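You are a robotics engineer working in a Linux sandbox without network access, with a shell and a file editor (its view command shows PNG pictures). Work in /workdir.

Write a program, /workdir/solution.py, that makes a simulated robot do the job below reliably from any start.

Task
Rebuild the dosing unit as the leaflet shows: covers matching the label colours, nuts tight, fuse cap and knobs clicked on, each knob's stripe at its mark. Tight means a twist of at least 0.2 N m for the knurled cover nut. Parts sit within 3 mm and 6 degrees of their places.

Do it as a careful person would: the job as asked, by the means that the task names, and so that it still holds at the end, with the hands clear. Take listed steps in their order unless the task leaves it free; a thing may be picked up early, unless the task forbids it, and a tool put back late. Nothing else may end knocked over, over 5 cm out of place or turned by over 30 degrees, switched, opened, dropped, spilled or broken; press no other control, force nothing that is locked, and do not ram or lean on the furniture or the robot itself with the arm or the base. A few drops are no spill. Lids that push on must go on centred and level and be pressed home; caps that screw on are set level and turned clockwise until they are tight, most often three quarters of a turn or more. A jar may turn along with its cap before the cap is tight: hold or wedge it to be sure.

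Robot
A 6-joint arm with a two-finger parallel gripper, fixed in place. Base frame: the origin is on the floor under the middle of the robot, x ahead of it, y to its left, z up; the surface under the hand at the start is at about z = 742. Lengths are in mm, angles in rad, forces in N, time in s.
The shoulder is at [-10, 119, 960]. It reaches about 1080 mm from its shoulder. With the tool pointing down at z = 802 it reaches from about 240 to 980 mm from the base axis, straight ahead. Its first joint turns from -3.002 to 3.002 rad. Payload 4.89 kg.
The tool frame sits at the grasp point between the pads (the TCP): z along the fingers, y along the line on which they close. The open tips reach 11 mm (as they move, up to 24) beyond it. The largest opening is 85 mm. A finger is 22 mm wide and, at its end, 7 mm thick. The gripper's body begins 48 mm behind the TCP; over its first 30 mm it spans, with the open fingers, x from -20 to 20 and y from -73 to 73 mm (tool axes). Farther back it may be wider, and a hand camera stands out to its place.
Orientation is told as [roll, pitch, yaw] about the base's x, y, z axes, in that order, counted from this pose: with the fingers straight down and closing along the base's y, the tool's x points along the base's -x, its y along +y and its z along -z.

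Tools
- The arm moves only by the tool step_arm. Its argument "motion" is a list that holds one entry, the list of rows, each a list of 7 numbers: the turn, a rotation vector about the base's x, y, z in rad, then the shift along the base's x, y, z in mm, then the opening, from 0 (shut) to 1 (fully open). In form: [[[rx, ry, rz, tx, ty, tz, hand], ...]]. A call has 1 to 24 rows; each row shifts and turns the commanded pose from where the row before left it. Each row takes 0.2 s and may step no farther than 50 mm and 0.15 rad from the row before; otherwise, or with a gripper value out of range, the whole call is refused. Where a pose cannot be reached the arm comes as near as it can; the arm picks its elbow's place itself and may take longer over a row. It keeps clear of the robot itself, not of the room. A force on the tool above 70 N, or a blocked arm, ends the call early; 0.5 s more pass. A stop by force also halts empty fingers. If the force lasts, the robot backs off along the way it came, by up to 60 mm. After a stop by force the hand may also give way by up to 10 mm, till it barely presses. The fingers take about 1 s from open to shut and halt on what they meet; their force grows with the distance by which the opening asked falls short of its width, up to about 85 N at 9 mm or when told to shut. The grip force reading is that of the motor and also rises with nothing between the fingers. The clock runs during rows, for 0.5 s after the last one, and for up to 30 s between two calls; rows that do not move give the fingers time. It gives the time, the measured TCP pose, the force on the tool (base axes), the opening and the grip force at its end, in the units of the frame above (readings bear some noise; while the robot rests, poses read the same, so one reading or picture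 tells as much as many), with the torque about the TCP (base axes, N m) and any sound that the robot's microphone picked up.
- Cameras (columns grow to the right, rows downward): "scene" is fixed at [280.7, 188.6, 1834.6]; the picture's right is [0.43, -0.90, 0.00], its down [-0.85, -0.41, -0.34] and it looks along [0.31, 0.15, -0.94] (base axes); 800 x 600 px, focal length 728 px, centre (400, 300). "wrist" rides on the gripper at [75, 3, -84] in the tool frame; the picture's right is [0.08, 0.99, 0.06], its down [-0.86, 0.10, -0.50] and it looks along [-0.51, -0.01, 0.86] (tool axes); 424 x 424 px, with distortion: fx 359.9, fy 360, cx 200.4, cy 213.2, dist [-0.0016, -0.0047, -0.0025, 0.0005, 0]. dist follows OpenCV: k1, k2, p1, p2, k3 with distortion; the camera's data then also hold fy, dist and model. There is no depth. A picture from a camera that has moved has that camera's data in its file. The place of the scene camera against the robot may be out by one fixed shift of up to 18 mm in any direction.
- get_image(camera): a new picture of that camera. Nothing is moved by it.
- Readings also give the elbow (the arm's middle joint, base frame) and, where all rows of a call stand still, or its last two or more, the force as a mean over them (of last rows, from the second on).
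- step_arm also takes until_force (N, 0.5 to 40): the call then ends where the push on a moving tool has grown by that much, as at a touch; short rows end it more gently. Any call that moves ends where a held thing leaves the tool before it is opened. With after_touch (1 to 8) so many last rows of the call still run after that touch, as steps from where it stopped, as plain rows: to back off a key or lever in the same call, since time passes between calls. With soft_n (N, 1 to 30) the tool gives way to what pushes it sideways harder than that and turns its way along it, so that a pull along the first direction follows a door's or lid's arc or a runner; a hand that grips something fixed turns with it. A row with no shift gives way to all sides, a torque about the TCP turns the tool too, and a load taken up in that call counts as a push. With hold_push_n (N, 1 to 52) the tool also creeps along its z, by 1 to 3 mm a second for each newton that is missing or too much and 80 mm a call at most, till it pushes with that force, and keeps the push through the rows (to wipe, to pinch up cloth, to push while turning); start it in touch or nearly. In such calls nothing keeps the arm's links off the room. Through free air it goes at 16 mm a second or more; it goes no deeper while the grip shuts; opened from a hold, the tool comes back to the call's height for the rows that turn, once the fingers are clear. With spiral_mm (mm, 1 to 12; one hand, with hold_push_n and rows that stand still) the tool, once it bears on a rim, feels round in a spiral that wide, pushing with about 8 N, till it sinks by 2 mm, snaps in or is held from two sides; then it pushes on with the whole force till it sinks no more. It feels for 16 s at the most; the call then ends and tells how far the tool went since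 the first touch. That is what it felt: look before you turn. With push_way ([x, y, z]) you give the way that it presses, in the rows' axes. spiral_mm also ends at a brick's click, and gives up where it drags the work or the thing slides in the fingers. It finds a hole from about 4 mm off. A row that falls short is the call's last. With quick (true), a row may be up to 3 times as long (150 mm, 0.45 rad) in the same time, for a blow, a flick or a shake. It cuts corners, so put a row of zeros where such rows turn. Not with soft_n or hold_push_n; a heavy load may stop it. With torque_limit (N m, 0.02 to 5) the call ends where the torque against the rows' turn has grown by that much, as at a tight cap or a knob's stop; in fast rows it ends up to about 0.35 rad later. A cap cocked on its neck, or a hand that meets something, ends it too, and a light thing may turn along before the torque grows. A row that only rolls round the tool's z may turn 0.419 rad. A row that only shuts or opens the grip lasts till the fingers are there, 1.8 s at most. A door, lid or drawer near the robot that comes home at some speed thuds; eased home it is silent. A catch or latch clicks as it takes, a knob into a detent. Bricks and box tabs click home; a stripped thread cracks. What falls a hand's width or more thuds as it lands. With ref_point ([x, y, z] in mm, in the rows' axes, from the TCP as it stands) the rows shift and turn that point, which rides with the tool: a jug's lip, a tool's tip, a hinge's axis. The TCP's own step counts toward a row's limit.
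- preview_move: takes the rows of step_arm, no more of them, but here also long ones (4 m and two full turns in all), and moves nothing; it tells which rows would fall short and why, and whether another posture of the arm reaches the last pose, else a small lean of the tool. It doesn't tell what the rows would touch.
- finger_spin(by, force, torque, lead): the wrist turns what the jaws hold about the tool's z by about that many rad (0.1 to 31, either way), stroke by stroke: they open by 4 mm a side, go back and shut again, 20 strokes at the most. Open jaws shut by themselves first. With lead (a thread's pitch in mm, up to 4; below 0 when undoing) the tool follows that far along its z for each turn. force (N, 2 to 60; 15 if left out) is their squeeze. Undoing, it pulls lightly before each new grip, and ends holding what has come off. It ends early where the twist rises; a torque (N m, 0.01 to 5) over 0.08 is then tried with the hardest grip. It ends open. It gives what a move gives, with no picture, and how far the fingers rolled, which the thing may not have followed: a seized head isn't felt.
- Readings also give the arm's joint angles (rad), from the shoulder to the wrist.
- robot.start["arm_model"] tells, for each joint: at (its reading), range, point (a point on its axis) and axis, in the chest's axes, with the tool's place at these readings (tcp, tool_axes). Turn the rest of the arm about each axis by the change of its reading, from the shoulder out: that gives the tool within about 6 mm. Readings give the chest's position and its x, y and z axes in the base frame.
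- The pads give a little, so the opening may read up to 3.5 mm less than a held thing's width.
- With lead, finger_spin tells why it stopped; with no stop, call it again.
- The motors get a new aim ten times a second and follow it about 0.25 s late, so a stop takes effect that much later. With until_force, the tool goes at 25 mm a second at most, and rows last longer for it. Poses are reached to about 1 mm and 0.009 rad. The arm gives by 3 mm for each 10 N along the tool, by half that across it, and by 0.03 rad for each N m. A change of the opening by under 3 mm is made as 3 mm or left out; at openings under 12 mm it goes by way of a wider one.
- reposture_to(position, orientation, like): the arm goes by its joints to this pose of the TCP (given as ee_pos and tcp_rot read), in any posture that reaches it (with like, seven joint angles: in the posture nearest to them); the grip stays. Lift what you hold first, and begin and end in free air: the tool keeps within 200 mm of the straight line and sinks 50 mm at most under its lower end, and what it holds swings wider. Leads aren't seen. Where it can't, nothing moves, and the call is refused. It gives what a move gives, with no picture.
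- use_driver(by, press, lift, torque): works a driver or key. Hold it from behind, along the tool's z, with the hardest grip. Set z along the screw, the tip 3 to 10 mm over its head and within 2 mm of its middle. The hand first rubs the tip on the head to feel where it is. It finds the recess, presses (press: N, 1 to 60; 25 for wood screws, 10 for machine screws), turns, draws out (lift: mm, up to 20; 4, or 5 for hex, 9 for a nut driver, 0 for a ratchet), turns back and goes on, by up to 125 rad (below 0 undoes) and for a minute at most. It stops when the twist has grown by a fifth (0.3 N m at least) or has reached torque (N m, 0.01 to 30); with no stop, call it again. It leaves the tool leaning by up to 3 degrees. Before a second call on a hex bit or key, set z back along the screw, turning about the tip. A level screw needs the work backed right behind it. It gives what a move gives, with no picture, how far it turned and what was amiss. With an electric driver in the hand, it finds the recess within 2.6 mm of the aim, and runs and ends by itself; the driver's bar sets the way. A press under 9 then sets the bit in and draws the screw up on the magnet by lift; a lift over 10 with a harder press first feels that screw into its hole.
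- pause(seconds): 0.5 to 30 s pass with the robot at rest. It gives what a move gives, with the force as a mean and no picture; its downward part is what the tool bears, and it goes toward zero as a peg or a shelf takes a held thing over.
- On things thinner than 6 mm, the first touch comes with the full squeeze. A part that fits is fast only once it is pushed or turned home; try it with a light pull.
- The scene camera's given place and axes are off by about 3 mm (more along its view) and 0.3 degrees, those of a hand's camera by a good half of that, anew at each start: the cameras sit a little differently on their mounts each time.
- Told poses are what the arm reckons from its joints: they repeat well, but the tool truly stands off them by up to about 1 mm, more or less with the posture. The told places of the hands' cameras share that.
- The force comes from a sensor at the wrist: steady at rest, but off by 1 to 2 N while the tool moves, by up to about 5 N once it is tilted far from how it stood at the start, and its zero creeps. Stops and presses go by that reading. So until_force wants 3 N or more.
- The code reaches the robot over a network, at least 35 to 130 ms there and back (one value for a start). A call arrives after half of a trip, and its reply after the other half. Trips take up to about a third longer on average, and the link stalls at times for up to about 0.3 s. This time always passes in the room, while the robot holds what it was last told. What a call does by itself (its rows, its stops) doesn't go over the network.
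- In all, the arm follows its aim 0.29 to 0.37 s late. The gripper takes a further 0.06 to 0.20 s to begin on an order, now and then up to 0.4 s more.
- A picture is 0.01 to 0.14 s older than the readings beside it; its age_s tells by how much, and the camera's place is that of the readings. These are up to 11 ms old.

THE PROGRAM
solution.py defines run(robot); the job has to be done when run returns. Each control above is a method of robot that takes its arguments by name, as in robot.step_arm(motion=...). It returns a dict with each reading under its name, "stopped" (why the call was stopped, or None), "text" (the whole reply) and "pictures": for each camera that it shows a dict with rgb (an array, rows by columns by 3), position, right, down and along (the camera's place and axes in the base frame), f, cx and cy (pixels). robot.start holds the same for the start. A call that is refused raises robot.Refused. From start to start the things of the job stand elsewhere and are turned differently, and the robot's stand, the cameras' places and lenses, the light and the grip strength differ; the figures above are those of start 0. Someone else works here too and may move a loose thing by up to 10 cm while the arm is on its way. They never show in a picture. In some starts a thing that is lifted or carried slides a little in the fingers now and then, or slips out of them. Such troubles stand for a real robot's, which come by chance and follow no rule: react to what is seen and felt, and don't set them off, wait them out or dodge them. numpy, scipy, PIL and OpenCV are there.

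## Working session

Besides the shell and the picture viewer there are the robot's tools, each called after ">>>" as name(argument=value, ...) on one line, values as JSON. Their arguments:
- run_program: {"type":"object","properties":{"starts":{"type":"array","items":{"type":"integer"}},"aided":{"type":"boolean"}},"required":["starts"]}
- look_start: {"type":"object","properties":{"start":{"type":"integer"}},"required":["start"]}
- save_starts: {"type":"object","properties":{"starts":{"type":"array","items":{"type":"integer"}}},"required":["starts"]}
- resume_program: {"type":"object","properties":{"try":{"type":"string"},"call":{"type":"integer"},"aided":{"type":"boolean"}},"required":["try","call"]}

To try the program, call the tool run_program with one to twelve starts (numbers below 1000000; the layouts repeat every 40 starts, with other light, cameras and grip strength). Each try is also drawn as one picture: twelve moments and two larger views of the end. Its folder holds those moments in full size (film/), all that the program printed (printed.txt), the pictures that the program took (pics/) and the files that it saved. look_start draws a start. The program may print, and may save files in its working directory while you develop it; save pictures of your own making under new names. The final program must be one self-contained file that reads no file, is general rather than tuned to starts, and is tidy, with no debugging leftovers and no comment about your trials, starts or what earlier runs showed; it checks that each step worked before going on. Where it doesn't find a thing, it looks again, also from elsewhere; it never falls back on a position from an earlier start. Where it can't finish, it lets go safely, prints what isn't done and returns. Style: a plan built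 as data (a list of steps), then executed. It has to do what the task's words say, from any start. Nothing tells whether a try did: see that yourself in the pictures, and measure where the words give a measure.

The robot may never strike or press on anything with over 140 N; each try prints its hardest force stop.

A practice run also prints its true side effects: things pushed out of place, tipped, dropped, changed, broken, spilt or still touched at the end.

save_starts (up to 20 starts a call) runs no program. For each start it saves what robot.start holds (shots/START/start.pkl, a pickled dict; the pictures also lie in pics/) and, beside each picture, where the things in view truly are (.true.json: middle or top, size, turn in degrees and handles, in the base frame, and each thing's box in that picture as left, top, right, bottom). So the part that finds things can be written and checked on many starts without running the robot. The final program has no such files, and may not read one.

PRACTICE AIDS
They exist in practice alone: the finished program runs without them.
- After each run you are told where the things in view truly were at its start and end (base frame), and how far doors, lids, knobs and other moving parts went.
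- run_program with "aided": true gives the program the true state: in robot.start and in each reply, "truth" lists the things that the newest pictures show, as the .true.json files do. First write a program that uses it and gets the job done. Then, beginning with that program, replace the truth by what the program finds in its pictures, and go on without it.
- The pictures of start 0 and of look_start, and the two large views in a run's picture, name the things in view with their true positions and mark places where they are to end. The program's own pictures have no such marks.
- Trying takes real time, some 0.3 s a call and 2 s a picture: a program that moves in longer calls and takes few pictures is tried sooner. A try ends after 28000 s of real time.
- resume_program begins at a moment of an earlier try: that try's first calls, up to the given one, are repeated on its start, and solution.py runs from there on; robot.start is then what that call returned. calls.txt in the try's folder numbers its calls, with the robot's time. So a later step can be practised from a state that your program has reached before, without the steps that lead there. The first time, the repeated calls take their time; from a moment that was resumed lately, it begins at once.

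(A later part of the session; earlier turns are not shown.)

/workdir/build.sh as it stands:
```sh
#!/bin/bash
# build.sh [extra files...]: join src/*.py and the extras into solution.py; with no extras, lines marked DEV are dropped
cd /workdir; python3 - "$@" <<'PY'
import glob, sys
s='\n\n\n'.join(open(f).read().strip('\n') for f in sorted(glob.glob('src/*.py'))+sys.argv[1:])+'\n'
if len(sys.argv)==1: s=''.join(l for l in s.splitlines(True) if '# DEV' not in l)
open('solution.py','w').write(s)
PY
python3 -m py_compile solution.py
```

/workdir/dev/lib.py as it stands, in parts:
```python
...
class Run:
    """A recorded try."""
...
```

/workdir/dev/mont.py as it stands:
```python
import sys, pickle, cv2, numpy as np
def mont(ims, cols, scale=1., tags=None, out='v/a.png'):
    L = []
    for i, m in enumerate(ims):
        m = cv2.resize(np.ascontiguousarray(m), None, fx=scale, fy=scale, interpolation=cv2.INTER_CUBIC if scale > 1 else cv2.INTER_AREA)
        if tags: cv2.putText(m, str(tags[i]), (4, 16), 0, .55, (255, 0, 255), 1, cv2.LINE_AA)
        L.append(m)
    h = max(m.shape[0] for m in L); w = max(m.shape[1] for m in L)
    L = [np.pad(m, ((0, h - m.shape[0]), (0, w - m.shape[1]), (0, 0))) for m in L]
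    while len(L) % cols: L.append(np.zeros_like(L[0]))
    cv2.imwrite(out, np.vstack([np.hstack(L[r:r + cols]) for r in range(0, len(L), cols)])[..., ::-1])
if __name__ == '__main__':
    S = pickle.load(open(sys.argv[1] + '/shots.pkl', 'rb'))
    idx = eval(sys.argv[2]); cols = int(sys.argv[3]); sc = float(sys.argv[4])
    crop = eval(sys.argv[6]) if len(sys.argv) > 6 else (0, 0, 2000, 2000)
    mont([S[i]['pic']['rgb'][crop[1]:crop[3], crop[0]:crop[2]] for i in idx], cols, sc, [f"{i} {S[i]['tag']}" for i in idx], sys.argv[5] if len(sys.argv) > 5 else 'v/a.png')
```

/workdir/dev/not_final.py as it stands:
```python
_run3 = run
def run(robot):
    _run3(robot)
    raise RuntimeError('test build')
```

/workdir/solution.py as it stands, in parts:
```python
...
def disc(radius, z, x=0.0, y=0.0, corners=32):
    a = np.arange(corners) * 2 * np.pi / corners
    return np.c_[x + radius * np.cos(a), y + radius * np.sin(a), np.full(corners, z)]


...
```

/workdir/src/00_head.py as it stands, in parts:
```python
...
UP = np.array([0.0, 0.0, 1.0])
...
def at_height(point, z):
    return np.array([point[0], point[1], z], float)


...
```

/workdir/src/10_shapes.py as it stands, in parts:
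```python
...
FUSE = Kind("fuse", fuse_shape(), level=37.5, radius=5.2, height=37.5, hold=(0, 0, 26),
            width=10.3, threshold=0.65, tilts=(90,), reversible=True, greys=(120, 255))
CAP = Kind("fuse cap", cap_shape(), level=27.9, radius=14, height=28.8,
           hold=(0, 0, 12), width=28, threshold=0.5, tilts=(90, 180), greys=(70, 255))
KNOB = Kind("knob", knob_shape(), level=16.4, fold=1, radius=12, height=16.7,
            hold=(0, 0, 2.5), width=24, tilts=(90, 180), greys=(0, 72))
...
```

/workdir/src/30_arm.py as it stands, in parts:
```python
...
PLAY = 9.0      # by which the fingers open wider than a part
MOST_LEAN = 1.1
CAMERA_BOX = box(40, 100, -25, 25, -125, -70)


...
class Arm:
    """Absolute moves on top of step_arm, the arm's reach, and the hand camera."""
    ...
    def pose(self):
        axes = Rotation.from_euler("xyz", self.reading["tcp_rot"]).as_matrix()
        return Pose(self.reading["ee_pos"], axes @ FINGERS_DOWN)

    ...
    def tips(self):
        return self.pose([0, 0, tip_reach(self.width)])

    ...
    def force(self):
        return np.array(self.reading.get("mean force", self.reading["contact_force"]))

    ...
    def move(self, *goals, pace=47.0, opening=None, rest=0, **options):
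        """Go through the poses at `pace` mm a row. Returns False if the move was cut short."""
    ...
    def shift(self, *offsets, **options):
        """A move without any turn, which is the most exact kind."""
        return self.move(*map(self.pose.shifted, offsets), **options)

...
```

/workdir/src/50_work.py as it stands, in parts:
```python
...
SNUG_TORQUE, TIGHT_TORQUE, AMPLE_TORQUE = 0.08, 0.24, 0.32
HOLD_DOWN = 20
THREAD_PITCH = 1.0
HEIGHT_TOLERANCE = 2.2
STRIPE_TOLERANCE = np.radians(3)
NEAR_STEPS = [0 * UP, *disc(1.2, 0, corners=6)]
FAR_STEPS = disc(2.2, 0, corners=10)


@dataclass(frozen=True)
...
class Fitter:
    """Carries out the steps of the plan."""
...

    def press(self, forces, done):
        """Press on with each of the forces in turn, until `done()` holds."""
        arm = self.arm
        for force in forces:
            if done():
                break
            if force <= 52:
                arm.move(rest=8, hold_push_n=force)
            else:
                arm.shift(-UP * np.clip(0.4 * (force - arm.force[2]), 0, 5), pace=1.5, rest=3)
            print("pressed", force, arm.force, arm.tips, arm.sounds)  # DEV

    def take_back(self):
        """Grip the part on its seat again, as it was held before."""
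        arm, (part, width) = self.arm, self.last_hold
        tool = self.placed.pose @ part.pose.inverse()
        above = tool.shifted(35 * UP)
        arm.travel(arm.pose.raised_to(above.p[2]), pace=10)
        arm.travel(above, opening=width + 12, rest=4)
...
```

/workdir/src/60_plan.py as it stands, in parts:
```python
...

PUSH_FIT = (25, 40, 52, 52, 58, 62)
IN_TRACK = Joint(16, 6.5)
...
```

>>> run_program(starts=[2117,3033], aided=true)

```text
start 2117: the program crashed; ended at 630 s after 198 calls; force stops 0; side effects: none; picture: runs/043_start2117/film.png
truly, at the start (base frame, mm): white dosing unit middle [485.0, 348.0, 790.0], turned 164.0 degrees; cream squeeze tube middle [637.0, 700.0, 761.0], turned -15.0 degrees; orange roller hub middle [531.0, 606.0, 763.0], turned 81.0 degrees; red pump cover middle [635.0, 791.0, 761.0], turned 171.0 degrees; cream squeeze tube middle [531.0, 692.0, 761.0], turned 19.0 degrees; orange roller hub middle [428.0, 772.0, 763.0], turned -179.0 degrees; blue pump cover middle [495.0, 783.0, 761.0], turned 92.0 degrees; cream squeeze tube middle [637.0, 114.0, 760.0], turned -28.0 degrees; orange roller hub middle [738.0, 41.0, 763.0], turned -82.0 degrees; yellow pump cover middle [741.0, 127.0, 760.0], turned 114.0 degrees; ceramic fuse middle [412.0, -83.0, 751.0], turned 98.0 degrees; knurled cover nut middle [440.0, 718.0, 757.0], turned -139.0 degrees; knurled cover nut middle [439.0, 675.0, 757.0], turned -131.0 degrees; black speed knob middle [675.0, 56.0, 758.0], turned -37.0 degrees; knurled cover nut middle [439.0, 610.0, 757.0], turned 167.0 degrees; knurled cover nut middle [512.0, 71.0, 757.0], turned -178.0 degrees
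truly, at the end (base frame, mm): white dosing unit middle [485.0, 348.0, 790.0], turned 164.0 degrees; cream squeeze tube middle [637.0, 700.0, 761.0], turned -15.0 degrees; orange roller hub middle [531.0, 606.0, 763.0], turned 81.0 degrees; red pump cover middle [635.0, 791.0, 761.0], turned 171.0 degrees; cream squeeze tube middle [531.0, 692.0, 761.0], turned 19.0 degrees; orange roller hub middle [428.0, 772.0, 763.0], turned -179.0 degrees; blue pump cover middle [495.0, 783.0, 761.0], turned 92.0 degrees; cream squeeze tube middle [637.0, 114.0, 760.0], turned -28.0 degrees; orange roller hub middle [738.0, 41.0, 763.0], turned -82.0 degrees; yellow pump cover middle [741.0, 127.0, 760.0], turned 114.0 degrees; ceramic fuse middle [457.0, 412.0, 823.0], turned -125.0 degrees; knurled cover nut middle [440.0, 718.0, 757.0], turned -139.0 degrees; knurled cover nut middle [439.0, 675.0, 757.0], turned -131.0 degrees; black speed knob middle [675.0, 56.0, 758.0], turned -37.0 degrees; knurled cover nut middle [439.0, 610.0, 757.0], turned 167.0 degrees; knurled cover nut middle [512.0, 71.0, 757.0], turned -178.0 degrees
                                                                                                                                                                                                                                                                                                                                                                                                                                                                                                                                                                                                                                                                                                                                                                                                                                                                                                                                                                                                                                                                                                                                                                                                                                                                                                      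                                                                                                                                                                                                                                                                                                                                                                                                                                                                                                                                                                                                                                                                                                                                                                                                                                                                                                                           
Traceback (most recent call last):
  File "solution.py", line 1950, in run
    raise RuntimeError('test build')
RuntimeError: test build

start 3033: the program crashed; ended at 177 s after 73 calls; force stops 0; side effects: none; picture: runs/043_start3033/film.png
truly, at the start (base frame, mm): white dosing unit middle [575.0, 398.0, 789.0], turned 89.0 degrees; cream squeeze tube middle [707.0, 172.0, 759.0], turned -150.0 degrees; orange roller hub middle [543.0, 600.0, 762.0], turned -42.0 degrees; red pump cover middle [627.0, 639.0, 760.0], turned -15.0 degrees; cream squeeze tube middle [543.0, 676.0, 760.0], turned 2.0 degrees; orange roller hub middle [443.0, 812.0, 762.0], turned -124.0 degrees; blue pump cover middle [534.0, 783.0, 760.0], turned 106.0 degrees; cream squeeze tube middle [600.0, 182.0, 759.0], turned -56.0 degrees; orange roller hub middle [708.0, 98.0, 762.0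], turned -147.0 degrees; yellow pump cover middle [655.0, 784.0, 760.0], turned -111.0 degrees; ceramic fuse middle [556.0, -5.0, 767.0], turned 32.0 degrees; knurled cover nut middle [478.0, 724.0, 756.0], turned 81.0 degrees; knurled cover nut middle [486.0, 656.0, 756.0], turned -35.0 degrees; black speed knob middle [647.0, 113.0, 757.0], turned -103.0 degrees; knurled cover nut middle [472.0, 598.0, 756.0], turned -66.0 degrees; knurled cover nut middle [465.0, 168.0, 755.0], turned 69.0 degrees
truly, at the end (base frame, mm): white dosing unit middle [575.0, 398.0, 789.0], turned 89.0 degrees; cream squeeze tube middle [707.0, 172.0, 759.0], turned -150.0 degrees; orange roller hub middle [543.0, 600.0, 762.0], turned -42.0 degrees; red pump cover middle [627.0, 639.0, 760.0], turned -15.0 degrees; cream squeeze tube middle [543.0, 676.0, 760.0], turned 2.0 degrees; orange roller hub middle [443.0, 812.0, 762.0], turned -124.0 degrees; blue pump cover middle [534.0, 783.0, 760.0], turned 106.0 degrees; cream squeeze tube middle [600.0, 182.0, 759.0], turned -56.0 degrees; orange roller hub middle [708.0, 98.0, 762.0], turned -147.0 degrees; yellow pump cover middle [655.0, 784.0, 760.0], turned -111.0 degrees; ceramic fuse middle [629.0, 443.0, 820.0], turned 82.0 degrees; knurled cover nut middle [478.0, 724.0, 756.0], turned 81.0 degrees; knurled cover nut middle [486.0, 656.0, 756.0], turned -35.0 degrees; black speed knob middle [647.0, 113.0, 757.0], turned -103.0 degrees; knurled cover nut middle [472.0, 598.0, 756.0], turned -66.0 degrees; knurled cover nut middle [465.0, 168.0, 755.0], turned 69.0 degrees
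                                                                                                                                                                                                                                                                                                                                                                                                                                                                                                                                                                                                                                                                                                                                                                                                                                                                                                                                                                                                                                                                                                                                                                                                                                                                                                                                                                                                                                                                                                                                                                                                                                                                                                                                                                                                                                                                                                                                                                                                                                                                                                                                                                                                                                 
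Traceback (most recent call last):
  File "solution.py", line 1950, in run
    raise RuntimeError('test build')
RuntimeError: test build
```

```bash
cd /workdir && cp old/solution_042.py solution.py; cat > dev/t_press.py <<'E'
from lib import *
for d in sorted(glob.glob(f'runs/{sys.argv[1]}*')):
    r=Run(d); print(d); on=False; k=0
    for e in r.log[1:]:
        R=e['reply']; on|='insert' in e['who']
        if on and 'ee_pos' in R and k<int(sys.argv[2]):
            k+=1; f=[t for t in R['truth'] if 'ceramic' in t['name']]
            print(e['n'],e['who'][-1] if e['who'][-1] not in('shift','grip') else e['who'][0],list(e['kw'].values())[1:],round(R['time_s']-t0,1),R['ee_pos'],R['tcp_rot'][:2],R['contact_force'],R['width'],f and f[0]['centre'],R.get('heard',''))
        t0=R.get('time_s') or t0
E
python3 dev/t_press.py 043 30; grep -h "top at\|SETBACK" runs/043_*/printed.txt | tr '\n' ';' | cut -c1-900
```

```text
runs/043_start2117
178 insert [] 1.9 [457.0, 412.2, 880.7] [-0.003, 0.002] [0.0, -0.3, 0.0] 9.7 [457.0, 412.0, 849.0] 
179 insert [8] 1.8 [456.0, 412.2, 874.2] [-0.003, 0.002] [-0.2, 0.0, 0.6] 9.7 [456.0, 412.0, 842.0] 
180 insert [20, 2.5] 17.3 [455.5, 412.2, 870.8] [-0.011, 0.009] [-3.6, -8.5, 8.5] 9.7 [456.0, 412.0, 839.0] 
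181 ease_off [] 1.2 [455.5, 412.3, 870.8] [-0.007, 0.005] [-2.5, -6.2, 3.4] 9.7 [456.0, 412.0, 839.0] 
182 let_go [] 1.5 [455.5, 412.3, 870.8] [-0.009, 0.005] [0.0, -0.8, -0.1] 18.4 [456.0, 412.0, 839.0] 
183 let_go [] 1.5 [456.2, 414.9, 908.2] [-0.002, 0.0] [0.3, -0.3, -0.4] 18.4 [456.0, 412.0, 839.0] 
184 feel_top [] 1.3 [456.2, 414.9, 908.1] [-0.002, 0.0] [0.1, -0.5, -0.2] 0.0 [456.0, 412.0, 839.0] 
185 feel_top [10] 3.4 [457.1, 412.0, 881.5] [-0.002, -0.002] [0.4, -0.4, 0.9] 0.0 [456.0, 412.0, 839.0] 
186 press [25] 2.2 [457.9, 412.9, 881.0] [0.0, -0.007] [-0.5, -1.0, 25.2] 0.0 [457.0, 412.0, 839.0] 
187 press [40] 2.3 [458.2, 413.2, 878.7] [0.004, -0.007] [-2.9, -0.7, 40.4] 0.0 [457.0, 413.0, 837.0] 
188 press [52] 2.3 [459.5, 413.5, 872.5] [0.0, -0.009] [-3.0, -3.4, 50.2] 0.0 [457.0, 412.0, 830.0] 
189 press [52] 2.3 [459.6, 413.2, 872.0] [0.0, -0.01] [-3.3, -3.9, 51.0] 0.0 [457.0, 412.0, 830.0] 
190 press [] 1.7 [459.6, 412.6, 870.9] [0.0, -0.01] [-4.3, -5.3, 56.2] 0.0 [457.0, 412.0, 829.0] 
191 press [] 1.6 [458.3, 412.3, 864.7] [0.0, -0.005] [-4.5, -5.9, 48.2] 0.0 [457.0, 412.0, 823.0] 
192 ease_off [] 1.9 [458.4, 412.4, 864.9] [0.0, -0.002] [2.3, 0.3, 6.5] 0.0 [457.0, 412.0, 823.0] 
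193 ease_off [] 1.3 [457.7, 412.2, 864.9] [0.0, 0.0] [1.9, 0.8, 2.9] 0.0 [457.0, 412.0, 823.0] 
194 feel_top [] 1.1 [456.5, 412.4, 868.0] [0.0, 0.003] [0.2, -0.4, 0.0] 0.0 [457.0, 412.0, 823.0] 
195 feel_top [10] 1.7 [457.2, 410.9, 864.8] [0.0, 0.003] [0.2, -0.1, 0.7] 0.0 [457.0, 412.0, 823.0] 
196 fly [] 1.7 [491.6, 376.9, 1028.2] [0.0, 0.299] [-0.4, 0.1, -0.7] 84.7 [457.0, 412.0, 823.0] 
198 fly [] 2.6 [538.3, 257.5, 1088.6] [0.002, -0.002] [-0.1, 0.1, -0.1] 84.7 [457.0, 412.0, 823.0] 
runs/043_start3033
34 insert [] 2.3 [627.2, 442.5, 877.8] [-0.003, -0.005] [0.6, 0.4, -0.1] 9.5 [628.0, 443.0, 846.0] 
35 insert [8] 1.9 [627.2, 442.6, 872.7] [-0.003, -0.005] [0.9, 0.4, 0.7] 9.5 [628.0, 443.0, 841.0] 
36 insert [20, 2.5] 17.3 [627.7, 443.4, 869.5] [-0.004, 0.005] [-3.5, -3.3, 8.1] 9.5 [628.0, 443.0, 838.0] 
37 ease_off [] 1.4 [627.5, 443.5, 869.5] [-0.007, -0.002] [-1.5, -2.3, 2.8] 9.5 [628.0, 443.0, 838.0] 
38 let_go [] 1.8 [627.5, 443.5, 869.5] [-0.007, 0.0] [0.7, 0.6, -0.7] 18.0 [628.0, 443.0, 838.0] 
39 let_go [] 1.6 [627.7, 444.1, 906.9] [-0.007, 0.0] [1.2, 0.5, -0.8] 18.0 [628.0, 443.0, 838.0] 
40 feel_top [] 1.3 [627.6, 444.2, 906.9] [-0.007, 0.0] [1.2, 0.1, -1.0] 0.0 [628.0, 443.0, 838.0] 
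41 feel_top [10] 3.4 [628.3, 443.2, 879.8] [-0.007, 0.0] [0.8, 0.3, 0.7] 0.0 [628.0, 443.0, 838.0] 
42 press [25] 2.4 [629.9, 444.3, 879.1] [-0.007, -0.01] [0.7, 0.4, 24.7] 0.0 [629.0, 444.0, 838.0] 
43 press [40] 2.4 [630.8, 444.3, 876.3] [-0.007, -0.016] [-0.3, -0.9, 39.8] 0.0 [630.0, 444.0, 835.0] 
44 press [52] 2.3 [630.9, 444.8, 871.2] [-0.007, -0.017] [-2.9, -1.8, 52.8] 0.0 [630.0, 444.0, 830.0] 
45 press [52] 2.4 [630.7, 444.8, 870.9] [-0.007, -0.017] [-2.8, -2.0, 52.6] 0.0 [629.0, 444.0, 830.0] 
46 press [] 1.7 [630.8, 444.7, 870.8] [-0.007, -0.017] [-3.8, -2.4, 56.1] 0.0 [629.0, 444.0, 829.0] 
47 press [] 1.8 [629.7, 443.7, 865.2] [-0.007, -0.011] [-6.5, -4.7, 49.7] 0.0 [629.0, 443.0, 824.0] 
48 ease_off [] 2.0 [629.8, 443.8, 865.5] [-0.007, -0.007] [2.3, 0.7, 13.3] 0.0 [629.0, 443.0, 824.0] 
49 ease_off [] 1.4 [629.4, 443.6, 865.6] [-0.007, -0.005] [3.3, 1.1, 3.3] 0.0 [629.0, 443.0, 824.0] 
50 feel_top [] 1.1 [628.7, 443.2, 867.9] [-0.007, 0.0] [0.1, 0.2, -0.6] 0.0 [629.0, 443.0, 824.0] 
51 feel_top [10] 1.7 [627.9, 443.6, 865.7] [-0.007, 0.0] [0.7, 0.4, 0.5] 0.0 [629.0, 443.0, 824.0] 
52 take_back [] 1.4 [627.5, 443.4, 890.2] [-0.007, 0.0] [0.9, 0.2, -0.9] 0.0 [629.0, 443.0, 824.0] 
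53 take_back [] 1.8 [628.5, 443.2, 890.8] [-0.002, 0.004] [0.9, 0.4, -0.3] 22.0 [629.0, 443.0, 824.0] 
54 take_back [8] 2.5 [627.2, 442.9, 855.9] [-0.002, 0.005] [0.5, 0.2, -0.4] 22.0 [629.0, 443.0, 824.0] 
55 take_back [] 1.6 [627.3, 442.9, 856.1] [-0.002, 0.003] [0.8, -0.2, -0.1] 9.5 [629.0, 443.0, 824.0] 
56 is_fast [5] 1.5 [627.3, 442.9, 856.1] [-0.002, 0.005] [0.6, -0.2, -0.3] 9.5 [629.0, 443.0, 824.0] 
57 let_go [] 1.3 [627.2, 442.9, 856.0] [-0.002, 0.005] [1.2, 0.0, -0.2] 18.0 [629.0, 443.0, 824.0] 
58 let_go [] 1.6 [627.4, 443.1, 894.2] [-0.002, 0.004] [0.5, 0.5, -0.7] 18.0 [629.0, 443.0, 824.0] 
59 feel_top [] 1.3 [627.4, 443.1, 894.2] [-0.002, 0.004] [0.4, 0.6, -0.4] 0.0 [629.0, 443.0, 824.0] 
60 feel_top [10] 3.5 [628.9, 443.8, 865.7] [-0.003, 0.005] [0.9, -0.1, 0.4] 0.0 [629.0, 443.0, 824.0] 
61 press [25] 2.4 [628.8, 443.8, 865.5] [-0.003, 0.0] [-4.9, -3.3, 25.8] 0.0 [629.0, 443.0, 824.0] 
62 press [40] 2.3 [628.8, 443.8, 865.4] [-0.003, -0.002] [-8.0, -4.8, 40.0] 0.0 [629.0, 443.0, 824.0] 
63 press [52] 2.4 [628.6, 443.5, 865.0] [-0.003, -0.003] [-10.1, -6.6, 51.9] 0.0 [629.0, 443.0, 823.0] 
SETBACK the fuse is no longer where it was ;top at 18.0 ;top at 1.3 ;top at 18.5 ;top at 4.4 ;SETBACK the fuse stands 4 mm off its height ;top at 4.4 ;top at 0.4 ;
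```

```bash
cd /workdir && cat > dev/x_press.py <<'E'
import numpy as np
def run(robot):
    r=robot.start; p0=np.array(r['ee_pos'])
    for f in (25,40,40,46,52,52,52,52):
        F=np.array(r.get('mean force',r['contact_force']))
        a=(p0-r['ee_pos']+0.15*F)[:2]
        r=robot.step_arm(motion=[[[0,0,0,a[0]/2,a[1]/2,0,0]]*2+[[0]*7]*7],hold_push_n=f)
        print(f,a.round(1),np.round(r['ee_pos']-p0,1),r['contact_force'],r.get('mean force'),r['stopped'])
    raise SystemExit(1)
E
cp dev/x_press.py solution.py; sed -n 596,622p runs/042_start2117/calls.txt | tr '\n' ';'
```

```text
596 2121.2 s step_arm;597 2123.7 s step_arm;598 2125.0 s step_arm;599 2126.2 s step_arm;600 2127.3 s step_arm;601 2128.8 s step_arm;602 2130.1 s step_arm;603 2133.4 s step_arm;604 2135.7 s step_arm;605 2138.0 s step_arm;606 2140.3 s step_arm;607 2142.5 s step_arm;608 2144.2 s step_arm;609 2145.9 s step_arm;610 2148.0 s step_arm;611 2149.2 s step_arm;612 2150.3 s step_arm;613 2152.1 s step_arm;614 2153.3 s step_arm;615 2155.0 s step_arm;616 2157.5 s step_arm;617 2159.0 s step_arm;618 2160.2 s step_arm;619 2161.3 s step_arm;620 2162.8 s step_arm;621 2164.0 s step_arm;622 2167.4 s step_arm;
```

>>> resume_program(try="043_start3033", call=41)

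```text
start 3033: the program crashed; ended at 138 s after 8 calls; force stops 0; side effects: dosing fuse is still touched; picture: runs/044_start3033/film.png
truly, at the start (base frame, mm): white dosing unit middle [575.0, 398.0, 789.0], turned 89.0 degrees; cream squeeze tube middle [707.0, 172.0, 759.0], turned -150.0 degrees; orange roller hub middle [543.0, 600.0, 762.0], turned -42.0 degrees; red pump cover middle [627.0, 639.0, 760.0], turned -15.0 degrees; cream squeeze tube middle [543.0, 676.0, 760.0], turned 2.0 degrees; orange roller hub middle [443.0, 812.0, 762.0], turned -124.0 degrees; blue pump cover middle [534.0, 783.0, 760.0], turned 106.0 degrees; cream squeeze tube middle [600.0, 182.0, 759.0], turned -56.0 degrees; orange roller hub middle [708.0, 98.0, 762.0], turned -147.0 degrees; yellow pump cover middle [655.0, 784.0, 760.0], turned -111.0 degrees; ceramic fuse middle [556.0, -5.0, 767.0], turned 32.0 degrees; knurled cover nut middle [478.0, 724.0, 756.0], turned 81.0 degrees; knurled cover nut middle [486.0, 656.0, 756.0], turned -35.0 degrees; black speed knob middle [647.0, 113.0, 757.0], turned -103.0 degrees; knurled cover nut middle [472.0, 598.0, 756.0], turned -66.0 degrees; knurled cover nut middle [465.0, 168.0, 755.0], turned 69.0 degrees
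truly, at the end (base frame, mm): white dosing unit middle [575.0, 398.0, 789.0], turned 89.0 degrees; cream squeeze tube middle [707.0, 172.0, 759.0], turned -150.0 degrees; orange roller hub middle [543.0, 600.0, 762.0], turned -42.0 degrees; red pump cover middle [627.0, 639.0, 760.0], turned -15.0 degrees; cream squeeze tube middle [543.0, 676.0, 760.0], turned 2.0 degrees; cream squeeze tube middle [600.0, 182.0, 759.0], turned -56.0 degrees; orange roller hub middle [708.0, 98.0, 762.0], turned -147.0 degrees; ceramic fuse middle [629.0, 443.0, 820.0], turned 81.0 degrees; knurled cover nut middle [486.0, 656.0, 756.0], turned -35.0 degrees; black speed knob middle [647.0, 113.0, 757.0], turned -103.0 degrees; knurled cover nut middle [472.0, 598.0, 756.0], turned -66.0 degrees; knurled cover nut middle [465.0, 168.0, 755.0], turned 69.0 degrees; black speed knob middle [657.0, 38.0, 757.0], turned 48.0 degrees; knurled cover nut middle [483.0, 109.0, 755.0], turned -78.0 degrees; knurled cover nut middle [348.0, 130.0, 752.0], turned -162.0 degrees; black speed knob middle [602.0, 71.0, 757.0], turned -124.0 degrees
25 [0.1 0. ] [ 1.7  1.5 -0.7] [0.4, 0.2, 24.5] [0.31, 0.2, 23.9] None
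40 [-1.7 -1.5] [ 1.   0.4 -4.6] [-1.4, -0.3, 39.4] [-0.78, 0.42, 38.38] None
40 [-1.1 -0.3] [ 0.2 -0.6 -5.8] [-0.4, 0.1, 40.5] [-0.15, 0.81, 39.73] None
46 [-0.2  0.7] [  0.3   0.3 -14.1] [-1.2, -1.3, 42.3] [-0.15, -0.92, 41.98] None
52 [-0.3 -0.4] [  0.1  -0.2 -18.7] [-4.3, -2.5, 52.7] [-3.23, -2.13, 50.13] None
52 [-0.6 -0.1] [  0.   -0.2 -18.7] [-0.9, -1.0, 52.1] [-0.85, -1.0, 51.98] None
52 [-0.1  0. ] [  0.   -0.3 -18.7] [-1.2, -1.0, 52.1] [-0.96, -1.07, 52.11] None
52 [-0.1  0.1] [ -0.1  -0.3 -18.7] [-1.2, -1.2, 52.2] [-1.07, -1.09, 52.12] None
```

```bash
cd /workdir && python3 - <<'E'
def edit(p,*pairs):
    s=open(p).read()
    for a,b in pairs:
        assert s.count(a)==1,a
        s=s.replace(a,b)
    open(p,'w').write(s)
edit('src/50_work.py',
('''        """Press on with each of the forces in turn, until `done()` holds."""
        arm = self.arm
''','''        """Press on with each of the forces in turn, until `done()` holds.

        Under load the hand drifts sideways, which would jam the part, so it is steered back.
        """
        arm, start = self.arm, self.arm.pose.p
'''),
('''            if force <= 52:
                arm.move(rest=8, hold_push_n=force)
            else:
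                arm.shift(-UP * np.clip(0.4 * (force - arm.force[2]), 0, 5), pace=1.5, rest=3)
''','''            aside = at_height(np.clip(start - arm.pose.p + SIDEWAYS_GIVE * arm.force, -2, 2), 0)
            if force <= 52:
                arm.shift(aside, pace=1.5, rest=7, hold_push_n=force)
            else:
                deeper = np.clip(0.4 * (force - arm.force[2]), 0, 5)
                arm.shift(aside - deeper * UP, pace=1.5, rest=3)
'''))
edit('src/30_arm.py',('MOST_LEAN = 1.1\n','MOST_LEAN = 1.1\nSIDEWAYS_GIVE = 0.15    # mm for each newton across the tool\n'))
edit('src/60_plan.py',('(25, 40, 52, 52, 58, 62)','(25, 40, 46, 52, 52, 56, 60, 63)'))
E
cat > dev/x_press2.py <<'E'
def run(robot):
    np.set_printoptions(precision=1, suppress=True)
    f = Fitter.__new__(Fitter); a = f.arm = Arm.__new__(Arm)
    a.robot, a.reading, a.opening, a.sounds, a.held = robot, robot.start, 0, "", None
    a.origin, a.side_offset, a.wrist_link, a.hand_length = np.array([60, 0, 960.]), 134, 100, 242
    print(a.tips, a.width, a.force); z = a.tips[2]
    f.press(PUSH_FIT, lambda: False)
    raise SystemExit(1)
E
./build.sh dev/x_press2.py
```

```text
(no output)
```

>>> resume_program(try="042_start2117", call=603)

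```text
start 2117: the program crashed; ended at 2150 s after 8 calls; force stops 0; side effects: dosing fuse is still touched; picture: runs/045_start2117/film.png
truly, at the start (base frame, mm): white dosing unit middle [485.0, 348.0, 790.0], turned 164.0 degrees; cream squeeze tube middle [637.0, 700.0, 761.0], turned -15.0 degrees; orange roller hub middle [531.0, 606.0, 763.0], turned 81.0 degrees; red pump cover middle [635.0, 791.0, 761.0], turned 171.0 degrees; cream squeeze tube middle [531.0, 692.0, 761.0], turned 19.0 degrees; orange roller hub middle [428.0, 772.0, 763.0], turned -179.0 degrees; blue pump cover middle [495.0, 783.0, 761.0], turned 92.0 degrees; cream squeeze tube middle [637.0, 114.0, 760.0], turned -28.0 degrees; orange roller hub middle [738.0, 41.0, 763.0], turned -82.0 degrees; yellow pump cover middle [741.0, 127.0, 760.0], turned 114.0 degrees; ceramic fuse middle [412.0, -83.0, 751.0], turned 98.0 degrees; knurled cover nut middle [440.0, 718.0, 757.0], turned -139.0 degrees; knurled cover nut middle [439.0, 675.0, 757.0], turned -131.0 degrees; black speed knob middle [675.0, 56.0, 758.0], turned -37.0 degrees; knurled cover nut middle [439.0, 610.0, 757.0], turned 167.0 degrees; knurled cover nut middle [512.0, 71.0, 757.0], turned -178.0 degrees
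truly, at the end (base frame, mm): white dosing unit middle [484.0, 347.0, 790.0], turned 164.0 degrees; cream squeeze tube middle [392.0, 355.0, 813.0], turned 164.0 degrees; red pump cover middle [563.0, 293.0, 829.0], turned 164.0 degrees; cream squeeze tube middle [479.0, 329.0, 813.0], turned 164.0 degrees; blue pump cover middle [476.0, 318.0, 829.0], turned -17.0 degrees; cream squeeze tube middle [566.0, 303.0, 813.0], turned 164.0 degrees; yellow pump cover middle [389.0, 345.0, 829.0], turned 164.0 degrees; ceramic fuse middle [457.0, 413.0, 833.0], turned -68.0 degrees; knurled cover nut middle [419.0, 312.0, 829.0], turned -159.0 degrees; knurled cover nut middle [506.0, 287.0, 829.0], turned 1.0 degrees; black speed knob middle [675.0, 56.0, 758.0], turned -37.0 degrees; knurled cover nut middle [446.0, 350.0, 829.0], turned -15.0 degrees; knurled cover nut middle [593.0, 261.0, 829.0], turned -47.0 degrees; black speed knob middle [657.0, 7.0, 758.0], turned 28.0 degrees; knurled cover nut middle [359.0, 376.0, 829.0], turned -136.0 degrees; knurled cover nut middle [533.0, 324.0, 829.0], turned -128.0 degrees
[455.6 411.7 851.3] 0.0 [-0.3 -0.3  0.5]
pressed 25 [-5.  -3.8 21.8] [455.8 411.7 850.9] 
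pressed 40 [-8.5 -4.2 39.5] [455.7 411.4 850.7] 
pressed 46 [-7.5 -5.7 45.5] [455.7 411.4 850.7] 
pressed 52 [-5.  -4.3 51.7] [455.7 411.4 850.6] 
pressed 52 [-5.1 -4.3 51.8] [455.7 411.4 850.5] 
pressed 56 [-4.6 -2.5 56.1] [455.7 411.3 850.4] 
pressed 60 [-4.1 -5.7 58.4] [455.6 411.3 850.3] 
pressed 63 [-7.  -6.4 63.3] [455.5 411.3 850. ]
```

```bash
cd /workdir && cat > dev/x_press.py <<'E'
import numpy as np
def run(robot):
    S=[robot.start]; p0=np.array(S[0]['ee_pos'])
    def go(tag,rows,**k):
        r=S[0]=robot.step_arm(motion=[[list(map(float,x)) for x in rows]],**k)
        print(tag,np.round(r['ee_pos']-p0,1),r['tcp_rot'],r['contact_force'],r['moment'],r['width'],(r['stopped'] or '')[:18]); return r
    print(S[0]['tcp_rot'])
    o=22/85
    go('up',[[0,0,0,0,0,10,0]]+[[0,0,0,0,0,0,o]]*6)
    d=np.array([457,412.7,p0[2]-9])-S[0]['ee_pos']
    go('down',[[0,0,0,d[0],d[1],0,o]]+[[0,0,0,0,0,d[2]/4,o]]*4+[[0]*6+[o]]*2)
    go('grip',[[0]*7])
    go('push',[[0]*7]*6,hold_push_n=30)
    for i in range(3):
        go('twist',[[0,0,-.12,0,0,0,0]]*4+[[0,0,.12,0,0,0,0]]*4,hold_push_n=30)
        if S[0]['ee_pos'][2]<p0[2]-19: break
    for i in range(3): go('ease',[[0,0,0,0,0,.3*max(S[0]['contact_force'][2],0),0]]+[[0]*7]*2)
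    for i in range(8): go('pull',[[0,0,0,0,0,1.5,0]]*2+[[0]*7]*2)
    raise SystemExit(1)
E
cp dev/x_press.py solution.py
```

```text
(no output)
```

>>> resume_program(try="042_start2117", call=603)

```text
start 2117: the program crashed; ended at 2164 s after 18 calls; force stops 0; side effects: dosing fuse is still touched; picture: runs/046_start2117/film.png
truly, at the start (base frame, mm): white dosing unit middle [485.0, 348.0, 790.0], turned 164.0 degrees; cream squeeze tube middle [637.0, 700.0, 761.0], turned -15.0 degrees; orange roller hub middle [531.0, 606.0, 763.0], turned 81.0 degrees; red pump cover middle [635.0, 791.0, 761.0], turned 171.0 degrees; cream squeeze tube middle [531.0, 692.0, 761.0], turned 19.0 degrees; orange roller hub middle [428.0, 772.0, 763.0], turned -179.0 degrees; blue pump cover middle [495.0, 783.0, 761.0], turned 92.0 degrees; cream squeeze tube middle [637.0, 114.0, 760.0], turned -28.0 degrees; orange roller hub middle [738.0, 41.0, 763.0], turned -82.0 degrees; yellow pump cover middle [741.0, 127.0, 760.0], turned 114.0 degrees; ceramic fuse middle [412.0, -83.0, 751.0], turned 98.0 degrees; knurled cover nut middle [440.0, 718.0, 757.0], turned -139.0 degrees; knurled cover nut middle [439.0, 675.0, 757.0], turned -131.0 degrees; black speed knob middle [675.0, 56.0, 758.0], turned -37.0 degrees; knurled cover nut middle [439.0, 610.0, 757.0], turned 167.0 degrees; knurled cover nut middle [512.0, 71.0, 757.0], turned -178.0 degrees
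truly, at the end (base frame, mm): white dosing unit middle [484.0, 349.0, 800.0], turned 162.0 degrees; cream squeeze tube middle [391.0, 357.0, 821.0], turned 162.0 degrees; red pump cover middle [559.0, 288.0, 834.0], turned 162.0 degrees; cream squeeze tube middle [477.0, 328.0, 821.0], turned 162.0 degrees; blue pump cover middle [473.0, 316.0, 834.0], turned -18.0 degrees; cream squeeze tube middle [563.0, 299.0, 820.0], turned 162.0 degrees; yellow pump cover middle [386.0, 345.0, 834.0], turned 162.0 degrees; ceramic fuse middle [456.0, 410.0, 850.0], turned -68.0 degrees; knurled cover nut middle [415.0, 312.0, 832.0], turned -161.0 degrees; knurled cover nut middle [502.0, 283.0, 832.0], turned -1.0 degrees; black speed knob middle [675.0, 56.0, 758.0], turned -37.0 degrees; knurled cover nut middle [443.0, 348.0, 838.0], turned -16.0 degrees; knurled cover nut middle [588.0, 255.0, 832.0], turned -48.0 degrees; black speed knob middle [657.0, 7.0, 758.0], turned 28.0 degrees; knurled cover nut middle [357.0, 376.0, 838.0], turned -138.0 degrees; knurled cover nut middle [530.0, 320.0, 838.0], turned -130.0 degrees
[-0.009, 0.004, 0.6]
up [-0.2 -0.2  9.2] [-0.009, 0.004, 0.6] [-0.6, -0.8, -1.0] [0.1, -0.1, -0.05] 22.0 
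down [ 2.3  0.3 -8.4] [-0.009, 0.004, 0.6] [-0.4, -0.8, -0.1] [0.09, -0.08, -0.04] 22.0 
grip [ 1.5  1.3 -8.2] [-0.003, 0.004, 0.602] [-2.3, 2.3, -0.2] [0.16, -0.02, 0.0] 9.7 
push [ 1.4  1.3 -8.3] [-0.005, -0.002, 0.602] [-8.2, -1.4, 29.8] [0.03, 0.06, -0.04] 9.7 
twist [  2.7   0.8 -11.4] [-0.005, -0.009, 0.592] [-5.3, -2.2, 27.6] [0.06, -0.03, -0.17] 9.7 
twist [  3.1   1.3 -15. ] [-0.007, -0.003, 0.592] [-3.4, -2.3, 27.9] [0.08, -0.08, -0.14] 9.1 
twist [  3.5   1.8 -18.5] [-0.005, -0.007, 0.593] [-3.6, -1.7, 27.7] [0.09, -0.03, -0.15] 9.1 
ease [  3.4   1.8 -18.5] [-0.009, -0.009, 0.598] [1.9, 3.3, 8.0] [0.18, -0.15, -0.17] 9.1 
ease [  3.4   1.8 -18.5] [-0.007, -0.007, 0.598] [3.2, 3.6, 3.2] [0.19, -0.27, -0.06] 9.1 
ease [  3.4   1.8 -18.5] [-0.005, -0.007, 0.599] [3.6, 4.1, 0.7] [0.19, -0.27, -0.06] 9.1 
pull [  3.    1.4 -18.6] [-0.005, -0.003, 0.6] [3.0, 3.3, -0.2] [0.21, -0.28, 0.0] 9.1 
pull [  1.6   0.5 -18.3] [-0.007, 0.002, 0.6] [1.7, 0.5, -6.1] [0.13, -0.24, 0.02] 9.1 
pull [  1.3  -0.7 -15.6] [-0.009, 0.002, 0.597] [0.5, -3.6, -9.8] [0.15, -0.26, -0.06] 9.1 
pull [  1.6  -0.9 -13.2] [-0.009, 0.002, 0.597] [0.5, -3.7, -10.3] [0.18, -0.26, -0.08] 9.1 
pull [  2.5  -0.7 -10.6] [-0.009, 0.004, 0.595] [0.8, -4.7, -11.8] [0.16, -0.26, -0.11] 9.1 
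pull [ 2.2 -1.  -6.9] [-0.009, 0.0, 0.595] [2.0, -4.3, -10.9] [0.21, -0.28, -0.12] 9.1 
pull [ 1.8 -1.3 -4.3] [-0.005, 0.002, 0.595] [0.7, -4.2, -17.6] [0.26, -0.22, -0.12] 9.1 
pull [ 1.6 -1.  -1.3] [-0.005, 0.002, 0.595] [0.5, -4.0, -17.7] [0.26, -0.24, -0.12] 9.1
```

```bash
cd /workdir && cat > dev/x_press.py <<'E'
import numpy as np
def run(robot):
    S=[robot.start]; p0=np.array(S[0]['ee_pos'])
    def go(tag,rows,**k):
        r=S[0]=robot.step_arm(motion=[[list(map(float,x)) for x in rows]],**k)
        T={t['name']:t['centre'] for t in r.get('truth',[])}
        print(tag,np.round(r['ee_pos']-p0,1),r['contact_force'],(r['stopped'] or '')[:18],T.get('ceramic fuse'),T.get('white dosing unit')); return r
    go('push',[[0]*7]*6,hold_push_n=25)
    for rad,f in ((3,25),(5,25),(5,40),(3,46)):
        a=np.linspace(0,2*np.pi,13); P=np.vstack([[0,0],rad*np.c_[np.cos(a),np.sin(a)],[0,0],[0,0],[0,0]])
        go(f'rock {rad} {f}',[[0,0,0,*d,0,0] for d in np.diff(P,axis=0)],hold_push_n=f)
        if S[0]['ee_pos'][2]<p0[2]-12: break
    for i in range(5):
        if S[0]['ee_pos'][2]<p0[2]-12: break
        go('back',[[0,0,0,-.7,-.7,0,0]]*2+[[0]*7]*4,hold_push_n=46)
    raise SystemExit(1)
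E
cp dev/x_press.py solution.py
```

```text
(no output)
```

>>> resume_program(try="042_start2117", call=603, aided=true)

```text
start 2117: the program crashed; ended at 2160 s after 10 calls; force stops 0; side effects: dosing fuse is still touched; picture: runs/047_start2117/film.png
truly, at the start (base frame, mm): white dosing unit middle [485.0, 348.0, 790.0], turned 164.0 degrees; cream squeeze tube middle [637.0, 700.0, 761.0], turned -15.0 degrees; orange roller hub middle [531.0, 606.0, 763.0], turned 81.0 degrees; red pump cover middle [635.0, 791.0, 761.0], turned 171.0 degrees; cream squeeze tube middle [531.0, 692.0, 761.0], turned 19.0 degrees; orange roller hub middle [428.0, 772.0, 763.0], turned -179.0 degrees; blue pump cover middle [495.0, 783.0, 761.0], turned 92.0 degrees; cream squeeze tube middle [637.0, 114.0, 760.0], turned -28.0 degrees; orange roller hub middle [738.0, 41.0, 763.0], turned -82.0 degrees; yellow pump cover middle [741.0, 127.0, 760.0], turned 114.0 degrees; ceramic fuse middle [412.0, -83.0, 751.0], turned 98.0 degrees; knurled cover nut middle [440.0, 718.0, 757.0], turned -139.0 degrees; knurled cover nut middle [439.0, 675.0, 757.0], turned -131.0 degrees; black speed knob middle [675.0, 56.0, 758.0], turned -37.0 degrees; knurled cover nut middle [439.0, 610.0, 757.0], turned 167.0 degrees; knurled cover nut middle [512.0, 71.0, 757.0], turned -178.0 degrees
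truly, at the end (base frame, mm): white dosing unit middle [484.0, 347.0, 790.0], turned 164.0 degrees; cream squeeze tube middle [392.0, 355.0, 813.0], turned 164.0 degrees; red pump cover middle [563.0, 293.0, 829.0], turned 164.0 degrees; cream squeeze tube middle [479.0, 329.0, 813.0], turned 164.0 degrees; blue pump cover middle [476.0, 318.0, 829.0], turned -17.0 degrees; cream squeeze tube middle [566.0, 303.0, 813.0], turned 164.0 degrees; yellow pump cover middle [389.0, 345.0, 829.0], turned 163.0 degrees; knurled cover nut middle [419.0, 312.0, 829.0], turned -159.0 degrees; knurled cover nut middle [506.0, 287.0, 829.0], turned 1.0 degrees; black speed knob middle [675.0, 56.0, 758.0], turned -37.0 degrees; knurled cover nut middle [446.0, 350.0, 829.0], turned -15.0 degrees; knurled cover nut middle [593.0, 261.0, 829.0], turned -47.0 degrees; black speed knob middle [657.0, 7.0, 758.0], turned 28.0 degrees; knurled cover nut middle [359.0, 376.0, 829.0], turned -136.0 degrees; knurled cover nut middle [533.0, 324.0, 829.0], turned -128.0 degrees; black speed knob middle [605.0, 30.0, 758.0], turned -149.0 degrees
push [ 0.   0.  -0.4] [-5.5, -4.2, 23.7]  [457.0, 413.0, 833.0] [484.0, 347.0, 790.0]
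rock 3 25 [ 0.2 -0.3 -0.5] [-5.9, -4.0, 23.6]  [457.0, 413.0, 833.0] [484.0, 347.0, 790.0]
rock 5 25 [ 1.3 -1.3 -1.5] [-4.5, -6.7, 25.1]  [457.0, 412.0, 832.0] [484.0, 347.0, 790.0]
rock 5 40 [ 0.4 -1.  -3.1] [-8.5, -8.6, 38.2]  [457.0, 412.0, 831.0] [484.0, 347.0, 790.0]
rock 3 46 [ 0.1 -0.6 -3.4] [-11.6, -7.4, 45.8]  [457.0, 412.0, 830.0] [484.0, 347.0, 790.0]
back [-0.1 -0.7 -3.5] [-6.3, -3.3, 47.2]  [457.0, 412.0, 830.0] [484.0, 347.0, 790.0]
back [-0.1 -0.7 -3.4] [-2.2, -0.8, 43.8]  [457.0, 412.0, 830.0] [484.0, 347.0, 790.0]
back [-1.  -3.2 -6.4] [-1.4, -2.2, 43.6]  [457.0, 411.0, 827.0] [484.0, 347.0, 790.0]
back [-1.8 -3.8 -8.4] [0.5, 0.2, 43.6]  [457.0, 411.0, 825.0] [484.0, 347.0, 790.0]
back [ -2.9  -5.1 -12.5] [0.1, 0.7, 43.8]  [456.0, 411.0, 821.0] [484.0, 347.0, 790.0]
```

```bash
cd /workdir && python3 - <<'E'
def edit(p,*pairs):
    s=open(p).read()
    for a,b in pairs:
        assert s.count(a)==1,a
        s=s.replace(a,b)
    open(p,'w').write(s)
s=open('src/50_work.py').read()
old=s[s.index('    def press(self'):s.index('            print("pressed"')]
edit('src/50_work.py',(old,'''    def press(self, forces, done):
        """Press on with each of the forces in turn, until `done()` holds.

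        Under load the hand drifts sideways, which would jam the part, so it is steered back.
        A part that needs a firm push may stand cocked, and is rocked meanwhile.
        """
        arm, start = self.arm, self.arm.pose.p
        for force in forces:
            if done():
                break
            path = [start - arm.pose.p] if force < FIRM_PUSH else [*ROCKING_STEPS, 0 * UP]
            path = np.clip(path + SIDEWAYS_GIVE * arm.force, -4, 4) * (1 - UP)
            if force <= FIRM_PUSH:
                arm.shift(*path, pace=1.5, rest=6, hold_push_n=force)
            else:
                deeper = np.clip(0.4 * (force - arm.force[2]), 0, 5)
                arm.shift(*(path - deeper * UP), pace=1.5, rest=3)
'''),
('HOLD_DOWN = 20\n','HOLD_DOWN = 20\nFIRM_PUSH = 52      # the most that the arm keeps up by itself\n'),
('FAR_STEPS = disc(2.2, 0, corners=10)\n','FAR_STEPS = disc(2.2, 0, corners=10)\nROCKING_STEPS = disc(2.4, 0, corners=12)\n'))
edit('src/30_arm.py',('SIDEWAYS_GIVE = 0.15 ','SIDEWAYS_GIVE = 0.25 '))
edit('src/60_plan.py',('(25, 40, 46, 52, 52, 56, 60, 63)','(25, 40, 46, 50, 52, 52, 52, 57, 60)'))
E
sed -i 's/f.press(PUSH_FIT, lambda: False)/f.press(PUSH_FIT, lambda: a.tips[2] < z - 13.2)/' dev/x_press2.py; ./build.sh dev/x_press2.py; grep -n -A4 "^def disc" solution.py
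```

```text
109:def disc(radius, z, x=0.0, y=0.0, corners=32):
110-    a = np.arange(corners) * 2 * np.pi / corners
111-    return np.c_[x + radius * np.cos(a), y + radius * np.sin(a), np.full(corners, z)]
112-
113-
```

>>> resume_program(try="042_start2117", call=603)

```text
start 2117: the program crashed; ended at 2165 s after 9 calls; force stops 0; side effects: dosing fuse is still touched; picture: runs/048_start2117/film.png
truly, at the start (base frame, mm): white dosing unit middle [485.0, 348.0, 790.0], turned 164.0 degrees; cream squeeze tube middle [637.0, 700.0, 761.0], turned -15.0 degrees; orange roller hub middle [531.0, 606.0, 763.0], turned 81.0 degrees; red pump cover middle [635.0, 791.0, 761.0], turned 171.0 degrees; cream squeeze tube middle [531.0, 692.0, 761.0], turned 19.0 degrees; orange roller hub middle [428.0, 772.0, 763.0], turned -179.0 degrees; blue pump cover middle [495.0, 783.0, 761.0], turned 92.0 degrees; cream squeeze tube middle [637.0, 114.0, 760.0], turned -28.0 degrees; orange roller hub middle [738.0, 41.0, 763.0], turned -82.0 degrees; yellow pump cover middle [741.0, 127.0, 760.0], turned 114.0 degrees; ceramic fuse middle [412.0, -83.0, 751.0], turned 98.0 degrees; knurled cover nut middle [440.0, 718.0, 757.0], turned -139.0 degrees; knurled cover nut middle [439.0, 675.0, 757.0], turned -131.0 degrees; black speed knob middle [675.0, 56.0, 758.0], turned -37.0 degrees; knurled cover nut middle [439.0, 610.0, 757.0], turned 167.0 degrees; knurled cover nut middle [512.0, 71.0, 757.0], turned -178.0 degrees
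truly, at the end (base frame, mm): white dosing unit middle [484.0, 347.0, 790.0], turned 164.0 degrees; cream squeeze tube middle [392.0, 355.0, 813.0], turned 164.0 degrees; red pump cover middle [563.0, 293.0, 829.0], turned 164.0 degrees; cream squeeze tube middle [479.0, 329.0, 813.0], turned 164.0 degrees; blue pump cover middle [476.0, 318.0, 829.0], turned -17.0 degrees; cream squeeze tube middle [566.0, 303.0, 813.0], turned 164.0 degrees; yellow pump cover middle [389.0, 345.0, 829.0], turned 164.0 degrees; knurled cover nut middle [419.0, 312.0, 829.0], turned -159.0 degrees; knurled cover nut middle [506.0, 287.0, 829.0], turned 1.0 degrees; black speed knob middle [675.0, 56.0, 758.0], turned -37.0 degrees; knurled cover nut middle [446.0, 350.0, 829.0], turned -15.0 degrees; knurled cover nut middle [593.0, 261.0, 829.0], turned -47.0 degrees; black speed knob middle [657.0, 7.0, 758.0], turned 28.0 degrees; knurled cover nut middle [359.0, 376.0, 829.0], turned -136.0 degrees; knurled cover nut middle [533.0, 324.0, 829.0], turned -128.0 degrees; black speed knob middle [605.0, 30.0, 758.0], turned -149.0 degrees
[455.6 411.7 851.3] 0.0 [-0.3 -0.3  0.5]
pressed 25 [-5.3 -4.  23.4] [455.8 411.7 850.9] 
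pressed 40 [-5.1 -2.1 39.1] [455.8 411.7 850.8] 
pressed 46 [-4.8 -3.1 45.3] [455.7 411.6 850.7] 
pressed 50 [-3.1 -1.2 49.5] [455.7 411.5 850.6] 
pressed 52 [-6.4 -6.  51.4] [453.9 409.3 844.6] 
pressed 52 [-7.8 -3.9 51.8] [452.8 408.8 838.8] 
pressed 52 [-2.6 -3.1 51.8] [452.7 408.7 838.7] 
pressed 57 [-2.3 -0.6 55.2] [452.4 408.  838.6] 
pressed 60 [-3.1 -1.4 60. ] [452.2 407.8 838.5]
```

```bash
cd /workdir && python3 - <<'E'
import glob,re
for f in sorted(glob.glob('runs/0[23]*/printed.txt')):
    s=open(f).read(); i=s.find('===== fuse cap')
    if i<0: continue
    m=[max([int(x) for x in re.findall(r'^pressed (\d+)',part,re.M)],default=0) for part in s[i:].split('=====')[1:]]
    if max(m)>=52: print(f[5:-12],m)
E
cat > dev/only_end.py <<'E'
_make_plan = make_plan
def make_plan(c): return [s for s in _make_plan(c) if s.kind in (FUSE, CAP, KNOB)][:4]
E
./build.sh dev/wrap.py dev/only_end.py dev/not_final.py
```

```text
022_start1031 [52, 25, 0, 25]
022_start1034 [52, 25, 25, 25]
022_start1035 [25, 52, 40, 40]
024_start1009 [52, 40, 25, 0]
024_start1035 [25, 52, 40, 40]
027_start2021 [25, 52, 40, 52]
033_start2021 [25, 52, 52, 52]
033_start2061 [52, 0, 0, 0]
```

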